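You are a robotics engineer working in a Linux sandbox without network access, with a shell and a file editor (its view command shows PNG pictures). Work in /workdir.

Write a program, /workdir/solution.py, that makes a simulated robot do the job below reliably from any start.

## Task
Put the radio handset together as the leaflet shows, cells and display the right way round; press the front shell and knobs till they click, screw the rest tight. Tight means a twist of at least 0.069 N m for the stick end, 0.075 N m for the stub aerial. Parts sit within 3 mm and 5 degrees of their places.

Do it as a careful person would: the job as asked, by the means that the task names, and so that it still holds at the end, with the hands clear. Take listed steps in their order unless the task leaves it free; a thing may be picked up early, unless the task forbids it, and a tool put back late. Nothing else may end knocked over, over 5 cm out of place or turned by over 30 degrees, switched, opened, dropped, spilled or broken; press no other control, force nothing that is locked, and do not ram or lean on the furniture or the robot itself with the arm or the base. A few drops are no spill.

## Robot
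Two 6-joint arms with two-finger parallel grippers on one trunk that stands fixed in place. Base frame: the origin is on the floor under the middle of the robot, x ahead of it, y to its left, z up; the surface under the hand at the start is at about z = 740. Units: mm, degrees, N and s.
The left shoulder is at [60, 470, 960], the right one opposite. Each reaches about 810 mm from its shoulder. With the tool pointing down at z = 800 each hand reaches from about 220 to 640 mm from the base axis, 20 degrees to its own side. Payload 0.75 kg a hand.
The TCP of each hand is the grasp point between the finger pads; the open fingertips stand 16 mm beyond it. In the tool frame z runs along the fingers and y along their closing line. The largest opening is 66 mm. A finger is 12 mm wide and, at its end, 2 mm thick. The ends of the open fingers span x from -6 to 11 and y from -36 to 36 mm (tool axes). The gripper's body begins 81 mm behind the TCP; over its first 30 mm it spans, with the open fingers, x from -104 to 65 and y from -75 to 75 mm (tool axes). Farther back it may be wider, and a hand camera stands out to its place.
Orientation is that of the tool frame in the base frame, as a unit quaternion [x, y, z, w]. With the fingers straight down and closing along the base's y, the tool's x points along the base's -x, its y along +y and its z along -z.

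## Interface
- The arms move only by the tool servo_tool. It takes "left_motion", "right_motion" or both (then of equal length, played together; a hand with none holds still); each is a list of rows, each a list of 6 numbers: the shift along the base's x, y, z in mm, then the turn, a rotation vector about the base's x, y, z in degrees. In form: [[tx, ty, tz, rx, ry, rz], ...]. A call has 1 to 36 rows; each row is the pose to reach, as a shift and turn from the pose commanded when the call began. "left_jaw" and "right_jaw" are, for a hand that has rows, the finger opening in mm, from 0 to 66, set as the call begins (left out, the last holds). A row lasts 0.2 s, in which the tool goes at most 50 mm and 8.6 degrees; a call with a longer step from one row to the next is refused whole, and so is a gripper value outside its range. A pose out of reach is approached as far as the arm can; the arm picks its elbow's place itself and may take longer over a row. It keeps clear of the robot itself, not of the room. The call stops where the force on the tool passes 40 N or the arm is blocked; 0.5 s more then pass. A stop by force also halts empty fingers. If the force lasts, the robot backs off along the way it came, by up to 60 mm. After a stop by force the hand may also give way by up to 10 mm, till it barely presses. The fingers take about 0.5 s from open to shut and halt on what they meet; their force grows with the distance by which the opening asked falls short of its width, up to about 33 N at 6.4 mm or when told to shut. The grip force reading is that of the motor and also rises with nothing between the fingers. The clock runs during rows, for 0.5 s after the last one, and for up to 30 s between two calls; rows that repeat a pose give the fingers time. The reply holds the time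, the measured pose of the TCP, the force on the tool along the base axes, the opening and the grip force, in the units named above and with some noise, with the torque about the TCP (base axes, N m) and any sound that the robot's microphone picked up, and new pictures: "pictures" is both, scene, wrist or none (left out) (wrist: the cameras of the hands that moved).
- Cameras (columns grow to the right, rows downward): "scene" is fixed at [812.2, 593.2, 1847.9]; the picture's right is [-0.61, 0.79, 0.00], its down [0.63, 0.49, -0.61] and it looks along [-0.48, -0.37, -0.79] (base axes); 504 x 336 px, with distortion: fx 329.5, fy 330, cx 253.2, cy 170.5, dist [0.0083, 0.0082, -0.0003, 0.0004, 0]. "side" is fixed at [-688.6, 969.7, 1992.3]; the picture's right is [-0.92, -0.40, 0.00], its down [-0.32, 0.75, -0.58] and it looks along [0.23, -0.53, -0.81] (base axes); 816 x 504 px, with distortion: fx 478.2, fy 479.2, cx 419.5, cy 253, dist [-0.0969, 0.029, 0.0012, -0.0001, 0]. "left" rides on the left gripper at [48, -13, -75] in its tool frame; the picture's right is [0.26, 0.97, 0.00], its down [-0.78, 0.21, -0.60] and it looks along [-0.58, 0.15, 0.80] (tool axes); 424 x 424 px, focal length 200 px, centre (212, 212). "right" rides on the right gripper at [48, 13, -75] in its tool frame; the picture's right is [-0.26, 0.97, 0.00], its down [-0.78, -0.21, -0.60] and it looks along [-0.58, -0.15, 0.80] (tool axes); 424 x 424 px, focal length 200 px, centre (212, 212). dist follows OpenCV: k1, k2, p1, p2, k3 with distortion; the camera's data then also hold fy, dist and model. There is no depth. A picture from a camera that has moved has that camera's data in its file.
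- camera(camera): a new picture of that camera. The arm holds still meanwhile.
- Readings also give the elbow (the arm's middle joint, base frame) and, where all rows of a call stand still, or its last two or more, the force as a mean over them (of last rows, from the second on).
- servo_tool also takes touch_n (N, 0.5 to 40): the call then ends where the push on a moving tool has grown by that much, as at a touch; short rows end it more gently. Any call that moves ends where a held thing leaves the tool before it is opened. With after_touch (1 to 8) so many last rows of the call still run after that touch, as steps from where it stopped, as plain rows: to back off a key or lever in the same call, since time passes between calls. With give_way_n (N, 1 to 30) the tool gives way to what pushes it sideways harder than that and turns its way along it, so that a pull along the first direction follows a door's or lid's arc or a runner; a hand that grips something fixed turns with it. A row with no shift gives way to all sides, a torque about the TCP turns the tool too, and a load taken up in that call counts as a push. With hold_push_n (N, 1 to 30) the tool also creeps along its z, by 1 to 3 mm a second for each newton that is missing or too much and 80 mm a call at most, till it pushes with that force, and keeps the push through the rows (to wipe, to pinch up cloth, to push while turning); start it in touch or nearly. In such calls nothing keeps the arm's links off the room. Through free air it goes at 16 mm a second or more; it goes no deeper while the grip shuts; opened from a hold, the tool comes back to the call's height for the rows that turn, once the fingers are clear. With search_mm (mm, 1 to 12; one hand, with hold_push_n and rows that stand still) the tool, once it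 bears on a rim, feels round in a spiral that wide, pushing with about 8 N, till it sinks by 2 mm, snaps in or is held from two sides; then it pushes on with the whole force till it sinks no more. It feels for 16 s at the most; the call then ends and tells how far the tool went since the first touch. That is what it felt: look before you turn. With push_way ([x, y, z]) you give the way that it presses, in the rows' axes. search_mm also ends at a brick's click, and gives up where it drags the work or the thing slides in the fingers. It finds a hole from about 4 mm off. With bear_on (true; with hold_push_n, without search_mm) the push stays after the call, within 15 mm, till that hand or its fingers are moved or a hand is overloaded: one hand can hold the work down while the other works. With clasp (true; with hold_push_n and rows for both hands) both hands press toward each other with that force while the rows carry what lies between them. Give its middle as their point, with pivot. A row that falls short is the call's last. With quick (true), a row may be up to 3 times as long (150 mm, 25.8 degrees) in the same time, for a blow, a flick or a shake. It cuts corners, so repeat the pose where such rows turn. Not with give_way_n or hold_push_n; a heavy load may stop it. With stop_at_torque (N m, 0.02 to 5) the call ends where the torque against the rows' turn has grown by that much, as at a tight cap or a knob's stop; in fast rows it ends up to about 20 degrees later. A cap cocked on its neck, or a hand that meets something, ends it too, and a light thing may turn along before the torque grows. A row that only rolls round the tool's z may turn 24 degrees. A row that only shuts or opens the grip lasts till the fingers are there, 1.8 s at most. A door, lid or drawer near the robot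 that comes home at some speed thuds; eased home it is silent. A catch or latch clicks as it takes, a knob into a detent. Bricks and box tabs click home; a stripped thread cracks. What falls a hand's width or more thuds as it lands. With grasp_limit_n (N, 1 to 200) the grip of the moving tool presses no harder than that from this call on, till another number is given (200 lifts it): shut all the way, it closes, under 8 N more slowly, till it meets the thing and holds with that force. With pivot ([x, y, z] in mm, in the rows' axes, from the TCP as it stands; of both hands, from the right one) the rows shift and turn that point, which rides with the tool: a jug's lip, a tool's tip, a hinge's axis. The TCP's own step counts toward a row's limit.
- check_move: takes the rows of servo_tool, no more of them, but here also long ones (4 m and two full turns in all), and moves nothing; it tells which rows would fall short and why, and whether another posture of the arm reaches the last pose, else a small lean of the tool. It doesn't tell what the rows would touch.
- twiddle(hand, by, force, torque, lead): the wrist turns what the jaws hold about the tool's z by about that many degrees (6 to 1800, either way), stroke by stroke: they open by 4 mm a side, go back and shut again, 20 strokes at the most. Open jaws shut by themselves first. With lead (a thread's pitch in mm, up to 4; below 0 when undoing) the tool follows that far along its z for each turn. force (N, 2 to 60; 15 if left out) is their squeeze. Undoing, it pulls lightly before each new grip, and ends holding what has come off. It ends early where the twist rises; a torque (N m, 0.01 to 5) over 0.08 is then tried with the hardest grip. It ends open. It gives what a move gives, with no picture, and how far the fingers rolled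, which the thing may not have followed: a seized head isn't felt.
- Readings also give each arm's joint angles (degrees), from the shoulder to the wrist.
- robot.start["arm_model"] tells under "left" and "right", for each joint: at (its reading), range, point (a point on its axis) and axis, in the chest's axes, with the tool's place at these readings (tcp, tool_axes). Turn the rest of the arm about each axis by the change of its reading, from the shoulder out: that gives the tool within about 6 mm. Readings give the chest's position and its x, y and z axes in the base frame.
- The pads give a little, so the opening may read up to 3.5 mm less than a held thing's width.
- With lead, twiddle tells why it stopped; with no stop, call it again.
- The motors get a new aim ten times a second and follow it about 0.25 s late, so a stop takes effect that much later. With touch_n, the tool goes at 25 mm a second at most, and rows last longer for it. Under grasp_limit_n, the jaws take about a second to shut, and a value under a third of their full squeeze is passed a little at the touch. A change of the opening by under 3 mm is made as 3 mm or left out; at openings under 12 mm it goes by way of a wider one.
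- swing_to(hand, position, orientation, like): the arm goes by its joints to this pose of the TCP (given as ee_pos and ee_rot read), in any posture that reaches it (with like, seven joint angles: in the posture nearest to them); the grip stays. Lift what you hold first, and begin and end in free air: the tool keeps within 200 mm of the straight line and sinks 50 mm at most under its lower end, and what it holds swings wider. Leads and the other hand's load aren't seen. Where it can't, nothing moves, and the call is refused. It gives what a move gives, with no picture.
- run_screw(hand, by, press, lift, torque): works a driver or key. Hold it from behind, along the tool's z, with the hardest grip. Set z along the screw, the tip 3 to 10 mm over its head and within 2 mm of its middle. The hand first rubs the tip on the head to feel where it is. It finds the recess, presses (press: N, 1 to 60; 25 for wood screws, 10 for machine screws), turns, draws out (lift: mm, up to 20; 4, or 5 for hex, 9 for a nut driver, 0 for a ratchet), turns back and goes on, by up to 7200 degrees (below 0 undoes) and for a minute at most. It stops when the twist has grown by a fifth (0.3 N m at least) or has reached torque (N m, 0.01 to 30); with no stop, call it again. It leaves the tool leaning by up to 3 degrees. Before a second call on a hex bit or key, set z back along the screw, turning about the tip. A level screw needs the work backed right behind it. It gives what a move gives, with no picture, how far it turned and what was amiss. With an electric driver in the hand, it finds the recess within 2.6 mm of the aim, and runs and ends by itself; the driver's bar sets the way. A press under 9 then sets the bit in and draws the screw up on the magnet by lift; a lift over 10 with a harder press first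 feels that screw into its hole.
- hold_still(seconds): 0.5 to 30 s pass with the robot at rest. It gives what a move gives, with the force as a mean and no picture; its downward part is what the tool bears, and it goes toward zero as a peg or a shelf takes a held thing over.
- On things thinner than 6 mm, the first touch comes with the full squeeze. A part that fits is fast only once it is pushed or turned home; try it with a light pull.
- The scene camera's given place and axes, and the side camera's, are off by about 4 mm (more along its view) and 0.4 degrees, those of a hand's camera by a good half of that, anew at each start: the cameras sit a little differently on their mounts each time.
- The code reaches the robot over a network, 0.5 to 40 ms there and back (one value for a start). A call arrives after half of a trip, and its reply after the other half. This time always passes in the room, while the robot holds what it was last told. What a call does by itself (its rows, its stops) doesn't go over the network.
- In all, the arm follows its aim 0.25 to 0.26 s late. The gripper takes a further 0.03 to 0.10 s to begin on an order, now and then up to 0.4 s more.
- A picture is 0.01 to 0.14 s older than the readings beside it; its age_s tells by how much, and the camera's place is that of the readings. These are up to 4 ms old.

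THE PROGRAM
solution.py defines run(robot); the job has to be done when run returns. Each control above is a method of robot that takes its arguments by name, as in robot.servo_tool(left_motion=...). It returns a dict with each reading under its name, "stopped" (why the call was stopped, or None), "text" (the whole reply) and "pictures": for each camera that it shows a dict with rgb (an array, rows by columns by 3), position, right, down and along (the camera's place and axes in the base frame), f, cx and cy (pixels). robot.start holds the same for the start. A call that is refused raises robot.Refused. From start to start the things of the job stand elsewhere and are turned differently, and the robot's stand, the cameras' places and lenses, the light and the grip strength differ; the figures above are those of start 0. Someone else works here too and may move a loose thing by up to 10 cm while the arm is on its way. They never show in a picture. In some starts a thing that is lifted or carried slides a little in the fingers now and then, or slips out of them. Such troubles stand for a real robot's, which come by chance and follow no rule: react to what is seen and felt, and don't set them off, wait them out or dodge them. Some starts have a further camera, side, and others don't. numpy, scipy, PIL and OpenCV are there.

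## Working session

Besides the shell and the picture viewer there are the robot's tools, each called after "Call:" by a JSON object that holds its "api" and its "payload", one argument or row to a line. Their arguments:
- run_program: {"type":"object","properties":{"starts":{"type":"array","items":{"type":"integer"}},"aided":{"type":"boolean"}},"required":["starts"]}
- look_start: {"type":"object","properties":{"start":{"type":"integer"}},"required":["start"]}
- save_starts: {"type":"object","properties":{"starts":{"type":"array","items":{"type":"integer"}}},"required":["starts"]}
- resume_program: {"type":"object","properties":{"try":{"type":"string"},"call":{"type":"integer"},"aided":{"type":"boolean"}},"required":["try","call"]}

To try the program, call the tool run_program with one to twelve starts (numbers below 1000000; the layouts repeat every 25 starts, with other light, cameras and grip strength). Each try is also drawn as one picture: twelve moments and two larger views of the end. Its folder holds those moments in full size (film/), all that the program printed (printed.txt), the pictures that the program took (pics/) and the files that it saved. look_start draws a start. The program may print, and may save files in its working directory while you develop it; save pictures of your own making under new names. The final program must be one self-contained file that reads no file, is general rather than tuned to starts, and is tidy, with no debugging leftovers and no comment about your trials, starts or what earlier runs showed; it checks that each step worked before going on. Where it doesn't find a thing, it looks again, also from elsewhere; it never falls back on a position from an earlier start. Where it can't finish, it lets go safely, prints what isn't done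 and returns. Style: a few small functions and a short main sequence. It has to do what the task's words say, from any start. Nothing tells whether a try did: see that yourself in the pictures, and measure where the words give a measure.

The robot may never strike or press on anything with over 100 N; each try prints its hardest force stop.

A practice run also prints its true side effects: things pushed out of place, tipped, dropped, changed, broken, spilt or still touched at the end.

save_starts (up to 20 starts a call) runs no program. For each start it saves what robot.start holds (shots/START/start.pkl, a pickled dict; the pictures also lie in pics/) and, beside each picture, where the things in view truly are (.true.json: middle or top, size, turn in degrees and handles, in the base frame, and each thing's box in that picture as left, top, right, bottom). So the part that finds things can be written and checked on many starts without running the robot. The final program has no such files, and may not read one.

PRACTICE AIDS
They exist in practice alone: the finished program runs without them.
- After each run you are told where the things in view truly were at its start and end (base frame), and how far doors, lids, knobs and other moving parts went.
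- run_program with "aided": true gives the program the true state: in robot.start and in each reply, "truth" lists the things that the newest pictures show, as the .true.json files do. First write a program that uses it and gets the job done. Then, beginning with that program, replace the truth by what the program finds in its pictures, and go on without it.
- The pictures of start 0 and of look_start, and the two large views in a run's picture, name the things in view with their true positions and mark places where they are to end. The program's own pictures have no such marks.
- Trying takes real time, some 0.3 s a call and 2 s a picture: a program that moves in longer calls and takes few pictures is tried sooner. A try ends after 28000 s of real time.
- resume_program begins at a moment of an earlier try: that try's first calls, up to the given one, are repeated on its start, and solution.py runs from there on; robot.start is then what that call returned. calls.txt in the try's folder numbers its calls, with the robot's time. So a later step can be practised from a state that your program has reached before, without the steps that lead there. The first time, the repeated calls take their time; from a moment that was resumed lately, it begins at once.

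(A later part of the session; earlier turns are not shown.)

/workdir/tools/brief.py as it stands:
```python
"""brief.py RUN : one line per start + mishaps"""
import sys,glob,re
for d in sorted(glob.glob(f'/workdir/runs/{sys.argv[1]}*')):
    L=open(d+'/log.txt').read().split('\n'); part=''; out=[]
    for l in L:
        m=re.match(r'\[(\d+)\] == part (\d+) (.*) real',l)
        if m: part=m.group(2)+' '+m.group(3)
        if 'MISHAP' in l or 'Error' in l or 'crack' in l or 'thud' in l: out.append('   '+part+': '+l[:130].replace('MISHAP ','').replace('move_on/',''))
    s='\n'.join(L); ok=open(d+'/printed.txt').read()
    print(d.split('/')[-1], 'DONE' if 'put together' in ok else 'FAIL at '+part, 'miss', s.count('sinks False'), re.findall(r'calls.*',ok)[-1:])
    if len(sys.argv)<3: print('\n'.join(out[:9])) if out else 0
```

Call:
{"api": "run_program", "payload": {
  "starts": [201,202,203,204,207,210,213,219],
  "aided": true
}}

```text
start 201: the program ran to its end; ended at 2097 s after 916 calls; force stops 0; side effects: none; picture: runs/030_start201/film.png
truly, at the start (base frame, mm): handset cell middle [422.0, 314.0, 763.0], turned -144.0 degrees; handset cell middle [439.0, 157.0, 763.0], turned 157.0 degrees; radio module middle [402.0, 31.0, 759.0], turned 54.0 degrees; display unit middle [575.0, -181.0, 767.0], turned 68.0 degrees; toggle switch middle [636.0, -240.0, 778.0], turned -71.0 degrees; toggle switch middle [533.0, -249.0, 778.0], turned -111.0 degrees; toggle switch middle [678.0, -289.0, 778.0], turned 95.0 degrees; potentiometer middle [621.0, -341.0, 747.0], turned 34.0 degrees; stick gimbal middle [740.0, -263.0, 772.0], turned -141.0 degrees; potentiometer middle [396.0, -109.0, 760.0], turned -171.0 degrees; stick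 gimbal middle [729.0, -158.0, 774.0], turned 20.0 degrees; stick end middle [443.0, 74.0, 761.0], turned -54.0 degrees; handset front shell middle [586.0, 324.0, 773.0], turned -85.0 degrees; stub aerial middle [595.0, -260.0, 794.0], turned -90.0 degrees; handset back shell middle [572.0, 30.0, 771.0], turned -90.0 degrees; handset kit board middle [560.0, 30.0, 751.0], turned -90.0 degrees
truly, at the end (base frame, mm): handset cell middle [421.0, 579.0, 753.0], turned -90.0 degrees; handset cell middle [421.0, 486.0, 753.0], turned -90.0 degrees; radio module middle [488.0, 532.0, 753.0], turned -91.0 degrees; display unit middle [452.0, 532.0, 757.0], turned -91.0 degrees; toggle switch middle [521.0, 606.0, 768.0], turned -1.0 degrees; toggle switch middle [520.0, 582.0, 768.0], turned -1.0 degrees; toggle switch middle [520.0, 482.0, 768.0], turned -90.0 degrees; toggle switch middle [519.0, 458.0, 768.0], turned 179.0 degrees; potentiometer middle [520.0, 554.0, 764.0], turned 89.0 degrees; stick gimbal middle [472.0, 578.0, 777.0], turned -91.0 degrees; potentiometer middle [520.0, 510.0, 764.0], turned 90.0 degrees; stick gimbal middle [474.0, 480.0, 773.0], turned -90.0 degrees; trim knob middle [460.0, -209.0, 761.0], turned -90.0 degrees; handset front shell middle [571.0, 321.0, 773.0], turned -83.0 degrees; stub aerial middle [595.0, -260.0, 794.0], turned -90.0 degrees; handset back shell middle [479.0, 532.0, 757.0], turned -91.0 degrees
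red toggle: it is not in its seat
green toggle: it is not in its seat
potentiometer: it is not in its seat
potentiometer: it is not in its seat
front shell: the handset is not where it was
front shell: the handset is not where it was
front shell: the handset is not where it was
front shell: the handset is not where it was
front shell: the handset is not where it was
front shell: the handset is not where it was
front shell: the handset is not where it was
front shell: the handset is not where it was
front shell: the handset is not where it was
front shell: the handset is not where it was
Stopped: gave up on the front shell. Not done: front shell, knob, knob, stick end, stick end, aerial
calls 916 real 2517s cpu 854s

start 202: the program ran to its end; ended at 583 s after 350 calls; force stops 0; side effects: none; picture: runs/030_start202/film.png
truly, at the start (base frame, mm): handset cell middle [383.0, 492.0, 749.0], turned -31.0 degrees; handset cell middle [316.0, 293.0, 763.0], turned -126.0 degrees; radio module middle [316.0, -56.0, 763.0], turned -101.0 degrees; display unit middle [534.0, -277.0, 754.0], turned 161.0 degrees; toggle switch middle [334.0, 142.0, 778.0], turned 81.0 degrees; toggle switch middle [282.0, 6.0, 764.0], turned 135.0 degrees; toggle switch middle [419.0, -75.0, 778.0], turned -21.0 degrees; toggle switch middle [496.0, -149.0, 778.0], turned 176.0 degrees; potentiometer middle [427.0, 208.0, 774.0], turned 94.0 degrees; stick gimbal middle [551.0, -130.0, 779.0], turned 52.0 degrees; potentiometer middle [391.0, -294.0, 760.0], turned 147.0 degrees; stick gimbal middle [603.0, 54.0, 779.0], turned 85.0 degrees; trim knob middle [382.0, -207.0, 761.0], turned -115.0 degrees; stick end middle [293.0, 51.0, 749.0], turned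 166.0 degrees; trim knob middle [382.0, -267.0, 748.0], turned -13.0 degrees; stick end middle [369.0, 346.0, 761.0], turned 20.0 degrees
truly, at the end (base frame, mm): handset cell middle [364.0, 655.0, 753.0], turned -179.0 degrees; handset cell middle [458.0, 655.0, 753.0], turned 180.0 degrees; radio module middle [411.0, 588.0, 753.0], turned 0.0 degrees; display unit middle [411.0, 624.0, 757.0], turned -180.0 degrees; toggle switch middle [485.0, 556.0, 768.0], turned 0.0 degrees; toggle switch middle [288.0, 12.0, 764.0], turned 84.0 degrees; toggle switch middle [496.0, -149.0, 778.0], turned 176.0 degrees; potentiometer middle [427.0, 208.0, 774.0], turned 94.0 degrees; stick gimbal middle [551.0, -130.0, 779.0], turned 52.0 degrees; potentiometer middle [391.0, -294.0, 760.0], turned 147.0 degrees; stick gimbal middle [603.0, 54.0, 779.0], turned 85.0 degrees; trim knob middle [382.0, -207.0, 761.0], turned -115.0 degrees; stick end middle [293.0, 51.0, 749.0], turned 166.0 degrees; trim knob middle [382.0, -267.0, 748.0], turned -13.0 degrees; stick end middle [370.0, 346.0, 761.0], turned 22.0 degrees; handset front shell middle [537.0, 335.0, 773.0], turned 103.0 degrees
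yellow toggle: it does not go into its seat
yellow toggle: the fingers are 0.0 mm apart
yellow toggle: row 3 steps farther than a row can; nothing moved
yellow toggle: row 3 steps farther than a row can; nothing moved
yellow toggle: row 3 steps farther than a row can; nothing moved
yellow toggle: row 3 steps farther than a row can; nothing moved
yellow toggle: row 3 steps farther than a row can; nothing moved
yellow toggle: row 3 steps farther than a row can; nothing moved
yellow toggle: row 3 steps farther than a row can; nothing moved
yellow toggle: row 3 steps farther than a row can; nothing moved
yellow toggle: row 3 steps farther than a row can; nothing moved
yellow toggle: row 3 steps farther than a row can; nothing moved
yellow toggle: row 3 steps farther than a row can; nothing moved
yellow toggle: row 3 steps farther than a row can; nothing moved
yellow toggle: row 3 steps farther than a row can; nothing moved
yellow toggle: row 3 steps farther than a row can; nothing moved
yellow toggle: row 3 steps farther than a row can; nothing moved
yellow toggle: row 3 steps farther than a row can; nothing moved
Stopped: gave up on the yellow toggle. Not done: yellow toggle, green toggle, white toggle, potentiometer, potentiometer, red gimbal, blue gimbal, front shell, knob, knob, stick end, stick end, aerial
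calls 317 real 604s cpu 92s

start 203: the program ran to its end; ended at 1685 s after 985 calls; force stops 0; side effects: none; picture: runs/030_start203/film.png
truly, at the start (base frame, mm): handset cell middle [348.0, 295.0, 763.0], turned 143.0 degrees; handset cell middle [332.0, 119.0, 763.0], turned 112.0 degrees; radio module middle [292.0, -321.0, 756.0], turned -13.0 degrees; display unit middle [567.0, -338.0, 767.0], turned -9.0 degrees; toggle switch middle [425.0, -170.0, 778.0], turned -76.0 degrees; toggle switch middle [394.0, 150.0, 778.0], turned -82.0 degrees; toggle switch middle [471.0, -207.0, 778.0], turned 92.0 degrees; toggle switch middle [292.0, -170.0, 764.0], turned -137.0 degrees; potentiometer middle [350.0, -132.0, 774.0], turned -54.0 degrees; stick gimbal middle [598.0, -122.0, 779.0], turned 5.0 degrees; potentiometer middle [348.0, -395.0, 760.0], turned -135.0 degrees; stick gimbal middle [629.0, -196.0, 774.0], turned -158.0 degrees; trim knob middle [360.0, -259.0, 761.0], turned -90.0 degrees; stick end middle [488.0, -128.0, 761.0], turned 89.0 degrees; trim knob middle [360.0, -306.0, 761.0], turned -90.0 degrees; stick end middle [290.0, -7.0, 747.0], turned -120.0 degrees
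truly, at the end (base frame, mm): handset cell middle [462.0, 532.0, 753.0], turned -178.0 degrees; handset cell middle [368.0, 529.0, 753.0], turned -178.0 degrees; radio module middle [417.0, 463.0, 753.0], turned -178.0 degrees; display unit middle [416.0, 499.0, 757.0], turned -178.0 degrees; toggle switch middle [492.0, 433.0, 768.0], turned 92.0 degrees; toggle switch middle [468.0, 432.0, 768.0], turned -88.0 degrees; toggle switch middle [368.0, 430.0, 768.0], turned -88.0 degrees; toggle switch middle [344.0, 429.0, 768.0], turned 2.0 degrees; stick gimbal middle [469.0, 479.0, 769.0], turned 2.0 degrees; potentiometer middle [406.0, 431.0, 762.0], turned 2.0 degrees; stick gimbal middle [365.0, 475.0, 769.0], turned -88.0 degrees; trim knob middle [440.0, 431.0, 783.0], turned -132.0 degrees; stick end middle [486.0, -128.0, 761.0], turned 89.0 degrees; trim knob middle [395.0, 435.0, 782.0], turned 92.0 degrees; handset front shell middle [417.0, 485.0, 771.0], turned -178.0 degrees; stub aerial middle [495.0, -310.0, 794.0], turned -90.0 degrees
radio module: it is not in its seat
red toggle: it is not in its seat
yellow toggle: it is not in its seat
yellow toggle: the fingers are 5.0 mm apart
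potentiometer: it is not in its seat
potentiometer: it is not in its seat
potentiometer: it is not in its seat
potentiometer: it is not in its seat
knob: it does not click
knob: it does not click
knob: it does not click
knob: it does not click
knob: it does not click
knob: it does not click
knob: it does not click
knob: it does not click
knob: it does not click
Stopped: gave up on the knob. Not done: knob, stick end, stick end, aerial
calls 985 real 1595s cpu 76s

start 204: the program ran to its end; ended at 1970 s after 945 calls; force stops 5, the hardest at 42 N; side effects: none; picture: runs/030_start204/film.png
truly, at the start (base frame, mm): handset cell middle [322.0, 287.0, 749.0], turned 118.0 degrees; handset cell middle [370.0, 226.0, 763.0], turned 147.0 degrees; radio module middle [529.0, -316.0, 749.0], turned -3.0 degrees; display unit middle [575.0, -318.0, 753.0], turned 85.0 degrees; toggle switch middle [656.0, -327.0, 747.0], turned -171.0 degrees; toggle switch middle [386.0, -24.0, 778.0], turned 60.0 degrees; toggle switch middle [346.0, -58.0, 764.0], turned 25.0 degrees; toggle switch middle [418.0, 117.0, 778.0], turned -36.0 degrees; potentiometer middle [339.0, -252.0, 747.0], turned 152.0 degrees; stick gimbal middle [681.0, 50.0, 772.0], turned 1.0 degrees; potentiometer middle [373.0, -117.0, 774.0], turned 65.0 degrees; stick gimbal middle [673.0, -84.0, 775.0], turned -145.0 degrees; trim knob middle [410.0, -209.0, 761.0], turned -90.0 degrees; stick end middle [519.0, -103.0, 761.0], turned 76.0 degrees; trim knob middle [414.0, -276.0, 761.0], turned -102.0 degrees; stick end middle [330.0, -314.0, 747.0], turned -144.0 degrees
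truly, at the end (base frame, mm): handset cell middle [493.0, 587.0, 753.0], turned -178.0 degrees; handset cell middle [399.0, 585.0, 753.0], turned -179.0 degrees; radio module middle [448.0, 519.0, 753.0], turned -178.0 degrees; display unit middle [447.0, 555.0, 757.0], turned -178.0 degrees; toggle switch middle [523.0, 488.0, 768.0], turned 1.0 degrees; toggle switch middle [499.0, 488.0, 768.0], turned 1.0 degrees; toggle switch middle [399.0, 486.0, 768.0], turned 1.0 degrees; toggle switch middle [375.0, 485.0, 768.0], turned 1.0 degrees; potentiometer middle [427.0, 487.0, 764.0], turned -89.0 degrees; stick gimbal middle [500.0, 534.0, 769.0], turned 1.0 degrees; potentiometer middle [471.0, 487.0, 764.0], turned -179.0 degrees; stick gimbal middle [395.0, 532.0, 769.0], turned -89.0 degrees; trim knob middle [410.0, -209.0, 761.0], turned -90.0 degrees; trim knob middle [414.0, -276.0, 761.0], turned -102.0 degrees; stick end middle [330.0, -314.0, 747.0], turned -144.0 degrees; handset front shell middle [451.0, 541.0, 775.0], turned 180.0 degrees
yellow toggle: it is not in its seat
potentiometer: it is not in its seat
potentiometer: it is not in its seat
potentiometer: it is not in its seat
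red gimbal: it is not where it was
front shell: it is not where it was
front shell: the handset is not where it was
front shell: the handset is not where it was
front shell: the handset is not where it was
front shell: the handset is not where it was
front shell: the handset is not where it was
front shell: the handset is not where it was
front shell: it does not click
front shell: it does not click
front shell: it does not click
Stopped: gave up on the front shell. Not done: front shell, knob, knob, stick end, stick end, aerial
calls 945 real 1746s cpu 197s

start 207: the program ran to its end; ended at 1252 s after 696 calls; force stops 5, the hardest at 47 N; side effects: none; picture: runs/030_start207/film.png
truly, at the start (base frame, mm): handset cell middle [363.0, 200.0, 763.0], turned -179.0 degrees; handset cell middle [336.0, 116.0, 763.0], turned 114.0 degrees; radio module middle [524.0, -253.0, 763.0], turned 16.0 degrees; display unit middle [325.0, -109.0, 767.0], turned -63.0 degrees; toggle switch middle [294.0, -234.0, 764.0], turned -133.0 degrees; toggle switch middle [391.0, 100.0, 778.0], turned 65.0 degrees; toggle switch middle [437.0, -378.0, 764.0], turned 133.0 degrees; toggle switch middle [504.0, -343.0, 778.0], turned -104.0 degrees; potentiometer middle [412.0, 133.0, 774.0], turned 86.0 degrees; stick gimbal middle [593.0, -277.0, 779.0], turned 28.0 degrees; potentiometer middle [542.0, -342.0, 774.0], turned -122.0 degrees; stick gimbal middle [608.0, -49.0, 779.0], turned 33.0 degrees; trim knob middle [360.0, -200.0, 761.0], turned 180.0 degrees; stick end middle [293.0, -171.0, 749.0], turned -150.0 degrees; trim knob middle [345.0, -311.0, 761.0], turned -31.0 degrees; stick end middle [326.0, -277.0, 761.0], turned 144.0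 degrees
truly, at the end (base frame, mm): handset cell middle [395.0, 517.0, 753.0], turned 180.0 degrees; handset cell middle [489.0, 517.0, 753.0], turned 180.0 degrees; radio module middle [441.0, 450.0, 753.0], turned 180.0 degrees; display unit middle [311.0, 360.0, 753.0], turned -150.0 degrees; toggle switch middle [294.0, -234.0, 764.0], turned -133.0 degrees; toggle switch middle [391.0, 100.0, 778.0], turned 65.0 degrees; toggle switch middle [437.0, -378.0, 764.0], turned 133.0 degrees; toggle switch middle [504.0, -343.0, 778.0], turned -104.0 degrees; potentiometer middle [412.0, 133.0, 774.0], turned 86.0 degrees; stick gimbal middle [593.0, -277.0, 779.0], turned 28.0 degrees; potentiometer middle [542.0, -342.0, 774.0], turned -122.0 degrees; stick gimbal middle [608.0, -49.0, 779.0], turned 33.0 degrees; trim knob middle [360.0, -200.0, 761.0], turned 180.0 degrees; trim knob middle [345.0, -311.0, 761.0], turned -31.0 degrees; stick end middle [327.0, -276.0, 761.0], turned 58.0 degrees; handset front shell middle [505.0, 202.0, 773.0], turned -90.0 degrees
display: it is not where it was
display: it is not where it was
display: it is not where it was
display: stopped in row 7 (left hand): the force on the tool passed its limit at 41 N (the readings are from after the stop); the commanded pose is now the measured one
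display: stopped in row 6 (left hand): the force on the tool passed its limit at 42 N (the readings are from after the stop); the commanded pose is now the measured one
display: stopped in row 23 (left hand): the force on the tool passed its limit at 47 N (the readings are from after the stop); the commanded pose is now the measured one
display: stopped in row 7 (left hand): the force on the tool passed its limit at 44 N (the readings are from after the stop); the commanded pose is now the measured one
display: stopped in row 5 (left hand): the force on the tool passed its limit at 44 N (the readings are from after the stop); the commanded pose is now the measured one
display: it is not where it was
display: no way to take it
Stopped: gave up on the display. Not done: display, red toggle, yellow toggle, green toggle, white toggle, potentiometer, potentiometer, red gimbal, blue gimbal, front shell, knob, knob, stick end, stick end, aerial
calls 696 real 1094s cpu 198s

start 210: the program ran to its end; ended at 1350 s after 703 calls; force stops 0; side effects: none; picture: runs/030_start210/film.png
truly, at the start (base frame, mm): handset cell middle [317.0, 181.0, 749.0], turned -111.0 degrees; handset cell middle [443.0, 72.0, 763.0], turned -165.0 degrees; radio module middle [539.0, -229.0, 763.0], turned -172.0 degrees; display unit middle [608.0, -413.0, 761.0], turned 138.0 degrees; toggle switch middle [347.0, -140.0, 764.0], turned -61.0 degrees; toggle switch middle [407.0, -407.0, 764.0], turned -127.0 degrees; toggle switch middle [375.0, -244.0, 778.0], turned 89.0 degrees; toggle switch middle [325.0, -283.0, 764.0], turned -49.0 degrees; potentiometer middle [330.0, -49.0, 760.0], turned 34.0 degrees; stick gimbal middle [688.0, -375.0, 772.0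], turned -11.0 degrees; potentiometer middle [552.0, -425.0, 747.0], turned -101.0 degrees; stick gimbal middle [675.0, -59.0, 774.0], turned 179.0 degrees; trim knob middle [439.0, -242.0, 761.0], turned 7.0 degrees; stick end middle [333.0, 58.0, 747.0], turned -147.0 degrees; handset front shell middle [570.0, 249.0, 773.0], turned -79.0 degrees; stub aerial middle [545.0, -360.0, 794.0], turned -90.0 degrees
truly, at the end (base frame, mm): handset cell middle [542.0, 384.0, 753.0], turned 9.0 degrees; handset cell middle [448.0, 370.0, 753.0], turned 8.0 degrees; radio module middle [485.0, 443.0, 753.0], turned 8.0 degrees; display unit middle [491.0, 407.0, 757.0], turned 8.0 degrees; toggle switch middle [407.0, 464.0, 768.0], turned 99.0 degrees; toggle switch middle [431.0, 468.0, 768.0], turned 9.0 degrees; toggle switch middle [530.0, 482.0, 768.0], turned 98.0 degrees; toggle switch middle [325.0, -283.0, 764.0], turned -49.0 degrees; potentiometer middle [330.0, -49.0, 760.0], turned 34.0 degrees; stick gimbal middle [690.0, -377.0, 771.0], turned -11.0 degrees; potentiometer middle [552.0, -425.0, 747.0], turned -101.0 degrees; stick gimbal middle [676.0, -59.0, 773.0], turned -180.0 degrees; stick end middle [475.0, -419.0, 747.0], turned -164.0 degrees; handset front shell middle [570.0, 249.0, 773.0], turned -79.0 degrees; stub aerial middle [545.0, -360.0, 794.0], turned -90.0 degrees; video lead middle [437.0, 580.0, 743.0]
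radio module: it is not in its seat
red toggle: it is not in its seat
red toggle: it does not go into its seat
yellow toggle: it does not go into its seat
yellow toggle: it is not in its seat
white toggle: no way to take it
white toggle: no way to take it
white toggle: no way to take it
white toggle: no way to take it
white toggle: no way to take it
white toggle: no way to take it
white toggle: no way to take it
white toggle: no way to take it
white toggle: no way to take it
white toggle: no way to take it
Stopped: gave up on the white toggle. Not done: white toggle, potentiometer, potentiometer, red gimbal, blue gimbal, front shell, knob, knob, stick end, stick end, aerial
calls 703 real 1151s cpu 96s

start 213: the program ran to its end; ended at 1816 s after 950 calls; force stops 0; side effects: none; picture: runs/030_start213/film.png
truly, at the start (base frame, mm): handset cell middle [393.0, 309.0, 763.0], turned 9.0 degrees; handset cell middle [369.0, 167.0, 763.0], turned 47.0 degrees; radio module middle [634.0, -308.0, 757.0], turned 104.0 degrees; display unit middle [393.0, 76.0, 767.0], turned -4.0 degrees; toggle switch middle [383.0, -292.0, 778.0], turned 3.0 degrees; toggle switch middle [519.0, -192.0, 778.0], turned -155.0 degrees; toggle switch middle [345.0, 34.0, 747.0], turned -129.0 degrees; toggle switch middle [346.0, -205.0, 764.0], turned 120.0 degrees; potentiometer middle [490.0, 182.0, 774.0], turned 170.0 degrees; stick gimbal middle [630.0, -201.0, 779.0], turned -79.0 degrees; potentiometer middle [459.0, -188.0, 774.0], turned -160.0 degrees; stick gimbal middle [625.0, -107.0, 779.0], turned 129.0 degrees; trim knob middle [410.0, -209.0, 761.0], turned -90.0 degrees; stick end middle [402.0, -53.0, 761.0], turned 152.0 degrees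; trim knob middle [410.0, -256.0, 761.0], turned -90.0 degrees; stick end middle [541.0, -117.0, 761.0], turned -149.0 degrees
truly, at the end (base frame, mm): handset cell middle [515.0, 489.0, 753.0], turned 24.0 degrees; radio module middle [445.0, 531.0, 753.0], turned 24.0 degrees; display unit middle [459.0, 498.0, 757.0], turned 24.0 degrees; toggle switch middle [364.0, 530.0, 768.0], turned 114.0 degrees; toggle switch middle [386.0, 540.0, 768.0], turned -66.0 degrees; toggle switch middle [477.0, 581.0, 768.0], turned 24.0 degrees; toggle switch middle [499.0, 591.0, 768.0], turned 24.0 degrees; potentiometer middle [451.0, 570.0, 764.0], turned 114.0 degrees; stick gimbal middle [403.0, 497.0, 769.0], turned 115.0 degrees; potentiometer middle [412.0, 552.0, 764.0], turned -156.0 degrees; stick gimbal middle [498.0, 540.0, 769.0], turned 114.0 degrees; trim knob middle [412.0, 552.0, 783.0], turned 73.0 degrees; stick end middle [498.0, 540.0, 796.0], turned 150.0 degrees; trim knob middle [451.0, 570.0, 783.0], turned 20.0 degrees; stick end middle [403.0, 497.0, 796.0], turned 75.0 degrees; handset front shell middle [454.0, 511.0, 771.0], turned 24.0 degrees
yellow toggle: it is not in its seat
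green toggle: it is not in its seat
potentiometer: it is not in its seat
potentiometer: it is not in its seat
The handset is put together.
calls 950 real 1727s cpu 65s

start 219: the program ran to its end; ended at 517 s after 256 calls; force stops 0; side effects: none; picture: runs/030_start219/film.png
truly, at the start (base frame, mm): handset cell middle [460.0, 185.0, 763.0], turned 175.0 degrees; handset cell middle [390.0, 87.0, 749.0], turned 75.0 degrees; radio module middle [633.0, -477.0, 752.0], turned 140.0 degrees; display unit middle [595.0, -275.0, 767.0], turned 90.0 degrees; toggle switch middle [399.0, -64.0, 764.0], turned 56.0 degrees; toggle switch middle [431.0, -217.0, 778.0], turned -145.0 degrees; toggle switch middle [386.0, -290.0, 764.0], turned -111.0 degrees; toggle switch middle [694.0, -473.0, 764.0], turned 13.0 degrees; potentiometer middle [509.0, -311.0, 774.0], turned 176.0 degrees; stick gimbal middle [676.0, -394.0, 779.0], turned 106.0 degrees; potentiometer middle [545.0, -267.0, 774.0], turned 162.0 degrees; stick gimbal middle [687.0, -301.0, 779.0], turned 11.0 degrees; trim knob middle [460.0, -359.0, 761.0], turned -90.0 degrees; stick end middle [504.0, 140.0, 761.0], turned 58.0 degrees; trim knob middle [427.0, -465.0, 748.0], turned 4.0 degrees; stick end middle [434.0, -3.0, 761.0], turned 13.0 degrees
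truly, at the end (base frame, mm): handset cell middle [460.0, 185.0, 763.0], turned 175.0 degrees; handset cell middle [396.0, 89.0, 749.0], turned 82.0 degrees; radio module middle [502.0, 381.0, 753.0], turned -164.0 degrees; display unit middle [595.0, -275.0, 767.0], turned 90.0 degrees; toggle switch middle [399.0, -64.0, 764.0], turned 56.0 degrees; toggle switch middle [431.0, -217.0, 778.0], turned -145.0 degrees; toggle switch middle [386.0, -290.0, 764.0], turned -111.0 degrees; toggle switch middle [694.0, -473.0, 764.0], turned 13.0 degrees; potentiometer middle [509.0, -311.0, 774.0], turned 176.0 degrees; stick gimbal middle [676.0, -394.0, 779.0], turned 106.0 degrees; potentiometer middle [545.0, -267.0, 774.0], turned 162.0 degrees; stick gimbal middle [687.0, -301.0, 779.0], turned 11.0 degrees; trim knob middle [460.0, -359.0, 761.0], turned -90.0 degrees; stick end middle [504.0, 140.0, 761.0], turned 58.0 degrees; trim knob middle [427.0, -465.0, 748.0], turned 4.0 degrees; stick end middle [434.0, -2.0, 761.0], turned 13.0 degrees
cell: stopped in row 6 (left hand): the held thing left the tool; the commanded pose is now the measured one
cell: no way to take it
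cell: no way to take it
cell: no way to take it
cell: no way to take it
cell: no way to take it
cell: no way to take it
cell: no way to take it
cell: no way to take it
cell: no way to take it
Stopped: gave up on the cell. Not done: cell, cell, display, red toggle, yellow toggle, green toggle, white toggle, potentiometer, potentiometer, red gimbal, blue gimbal, front shell, knob, knob, stick end, stick end, aerial
calls 256 real 453s cpu 44s
```

```bash
cd /workdir && wc -l src/*.py tools/*.py && python tools/brief.py 030 | head -150
```

```text
   189 src/a_geometry.py
   143 src/b_models.py
   153 src/c_vision.py
    40 src/d_calibration.py
   163 src/e_arm.py
   181 src/f_finding.py
   130 src/g_bench.py
   163 src/h_planning.py
   223 src/i_watching.py
   263 src/j_handling.py
    64 tools/ba.py
     2 tools/both.py
    11 tools/brief.py
     9 tools/build.py
    68 tools/cal0.py
    50 tools/colstat.py
    25 tools/cover.py
    20 tools/det.py
   116 tools/dev.py
    28 tools/dry.py
    47 tools/fingerfit.py
    28 tools/fitk.py
    18 tools/fitk2.py
    18 tools/fitk3.py
    11 tools/gauge.py
    88 tools/harness.py
    20 tools/hooks.py
    28 tools/inh.py
    10 tools/ins.py
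    27 tools/lagdata.py
    95 tools/lib.py
     8 tools/lst.py
    12 tools/mont.py
    30 tools/ortho.py
    46 tools/partfit.py
    13 tools/plot.py
    35 tools/rig.py
    20 tools/rp.py
    49 tools/shellfit.py
    11 tools/show.py
    13 tools/stat.py
    10 tools/stat2.py
     2 tools/sub.py
     4 tools/sv.py
    21 tools/sweep.py
    15 tools/sweep2.py
    14 tools/t1.py
     7 tools/t10.py
    19 tools/t2.py
     8 tools/t3.py
    44 tools/t4.py
     9 tools/t5.py
    12 tools/t6.py
    11 tools/t7.py
    29 tools/t8.py
    17 tools/t9.py
     7 tools/up.py
  2897 total
030_start201 FAIL at 13 front shell miss 5 ['calls 916 real 2517s cpu 854s']
   5 red toggle: [212] insert/check_seat it is not in its seat
   7 green toggle: [293] insert/check_seat it is not in its seat
   9 potentiometer: [380] insert/check_seat it is not in its seat
   10 potentiometer: [446] insert/check_seat it is not in its seat
   13 front shell: [537] insert/track_handset the handset is not where it was
   13 front shell: [545] recover/seek_handset/track_handset the handset is not where it was
   13 front shell: [575] insert/track_handset the handset is not where it was
   13 front shell: [583] recover/seek_handset/track_handset the handset is not where it was
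   13 front shell: [614] insert/track_handset the handset is not where it was
030_start202 FAIL at 6 yellow toggle miss 6 ['calls 317 real 604s cpu 92s']
   6 yellow toggle: [249] insert it does not go into its seat
   6 yellow toggle: [287] take_hold the fingers are 0.0 mm apart
   6 yellow toggle: [293] recover/seek_handset/track_handset the handset is not where it was
   6 yellow toggle: [317] approach/hover/travel row 3 steps farther than a row can; nothing moved
   6 yellow toggle: [317] recover/seek_handset/look_around/travel row 3 steps farther than a row can; nothing moved
   6 yellow toggle: [317] recover/seek_handset/look_around/travel row 3 steps farther than a row can; nothing moved
   6 yellow toggle: [317] recover/seek_handset/look_around/travel row 3 steps farther than a row can; nothing moved
   6 yellow toggle: [317] recover/seek_handset/look_around/travel row 3 steps farther than a row can; nothing moved
   6 yellow toggle: [317] recover/seek_handset/look_around/travel row 3 steps farther than a row can; nothing moved
030_start203 FAIL at 15 knob miss 4 ['calls 985 real 1595s cpu 76s']
   1 radio module: [100] insert/check_seat it is not in its seat
   5 red toggle: [228] insert/check_seat it is not in its seat
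   6 yellow toggle: [262] insert/check_seat it is not in its seat
   6 yellow toggle: [283] take_hold the fingers are 5.0 mm apart
   9 potentiometer: [413] insert/check_seat it is not in its seat
   10 potentiometer: [461] insert/check_seat it is not in its seat
   10 potentiometer: [492] insert/check_seat it is not in its seat
   10 potentiometer: [531] insert/check_seat it is not in its seat
   15 knob: [805] fasten/press_home it does not click
030_start204 FAIL at 13 front shell miss 5 ['calls 945 real 1746s cpu 197s']
   6 yellow toggle: [283] insert/check_seat it is not in its seat
   9 potentiometer: [370] insert/check_seat it is not in its seat
   10 potentiometer: [419] insert/check_seat it is not in its seat
   10 potentiometer: [461] insert/check_seat it is not in its seat
   11 red gimbal: [512] approach/track it is not where it was
   13 front shell: [594] approach/track it is not where it was
   13 front shell: [596] recover/seek_handset/track_handset the handset is not where it was
   13 front shell: [627] insert/track_handset the handset is not where it was
   13 front shell: [635] recover/seek_handset/track_handset the handset is not where it was
030_start207 FAIL at 4 display miss 0 ['calls 696 real 1094s cpu 198s']
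   4 display: [158] approach/track it is not where it was
   4 display: [172] approach/track it is not where it was
   4 display: [242] approach/track it is not where it was
   4 display: [317] straddle stopped in row 7 (left hand): the force on the tool passed its limit at 41 N (the readings are from 
   4 display: [392] straddle stopped in row 6 (left hand): the force on the tool passed its limit at 42 N (the readings are from 
   4 display: [457] approach/hover/travel stopped in row 23 (left hand): the force on the tool passed its limit at 47 N (the read
   4 display: [533] straddle stopped in row 7 (left hand): the force on the tool passed its limit at 44 N (the readings are from 
   4 display: [609] straddle stopped in row 5 (left hand): the force on the tool passed its limit at 44 N (the readings are from 
   4 display: [679] approach/track it is not where it was
030_start210 FAIL at 8 white toggle miss 12 ['calls 703 real 1151s cpu 96s']
   1 radio module: [104] insert/check_seat it is not in its seat
   5 red toggle: [245] insert/check_seat it is not in its seat
   5 red toggle: [312] insert it does not go into its seat
   6 yellow toggle: [458] insert it does not go into its seat
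   6 yellow toggle: [466] recover/seek_handset/track_handset the handset is not where it was
   6 yellow toggle: [514] insert/check_seat it is not in its seat
   8 white toggle: [579] approach/plan no way to take it
   8 white toggle: [591] approach/plan no way to take it
   8 white toggle: [603] approach/plan no way to take it
030_start213 DONE miss 4 ['calls 950 real 1727s cpu 65s']
   6 yellow toggle: [249] insert/check_seat it is not in its seat
   7 green toggle: [312] insert/check_seat it is not in its seat
   9 potentiometer: [395] insert/check_seat it is not in its seat
   10 potentiometer: [435] insert/check_seat it is not in its seat
030_start219 FAIL at 2 cell miss 0 ['calls 256 real 453s cpu 44s']
   2 cell: [127] insert/travel stopped in row 6 (left hand): the held thing left the tool; the commanded pose is now the measu
   2 cell: [143] approach/plan no way to take it
   2 cell: [155] approach/plan no way to take it
   2 cell: [167] approach/plan no way to take it
   2 cell: [179] approach/plan no way to take it
   2 cell: [191] approach/plan no way to take it
   2 cell: [203] approach/plan no way to take it
   2 cell: [215] approach/plan no way to take it
   2 cell: [227] approach/plan no way to take it
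```

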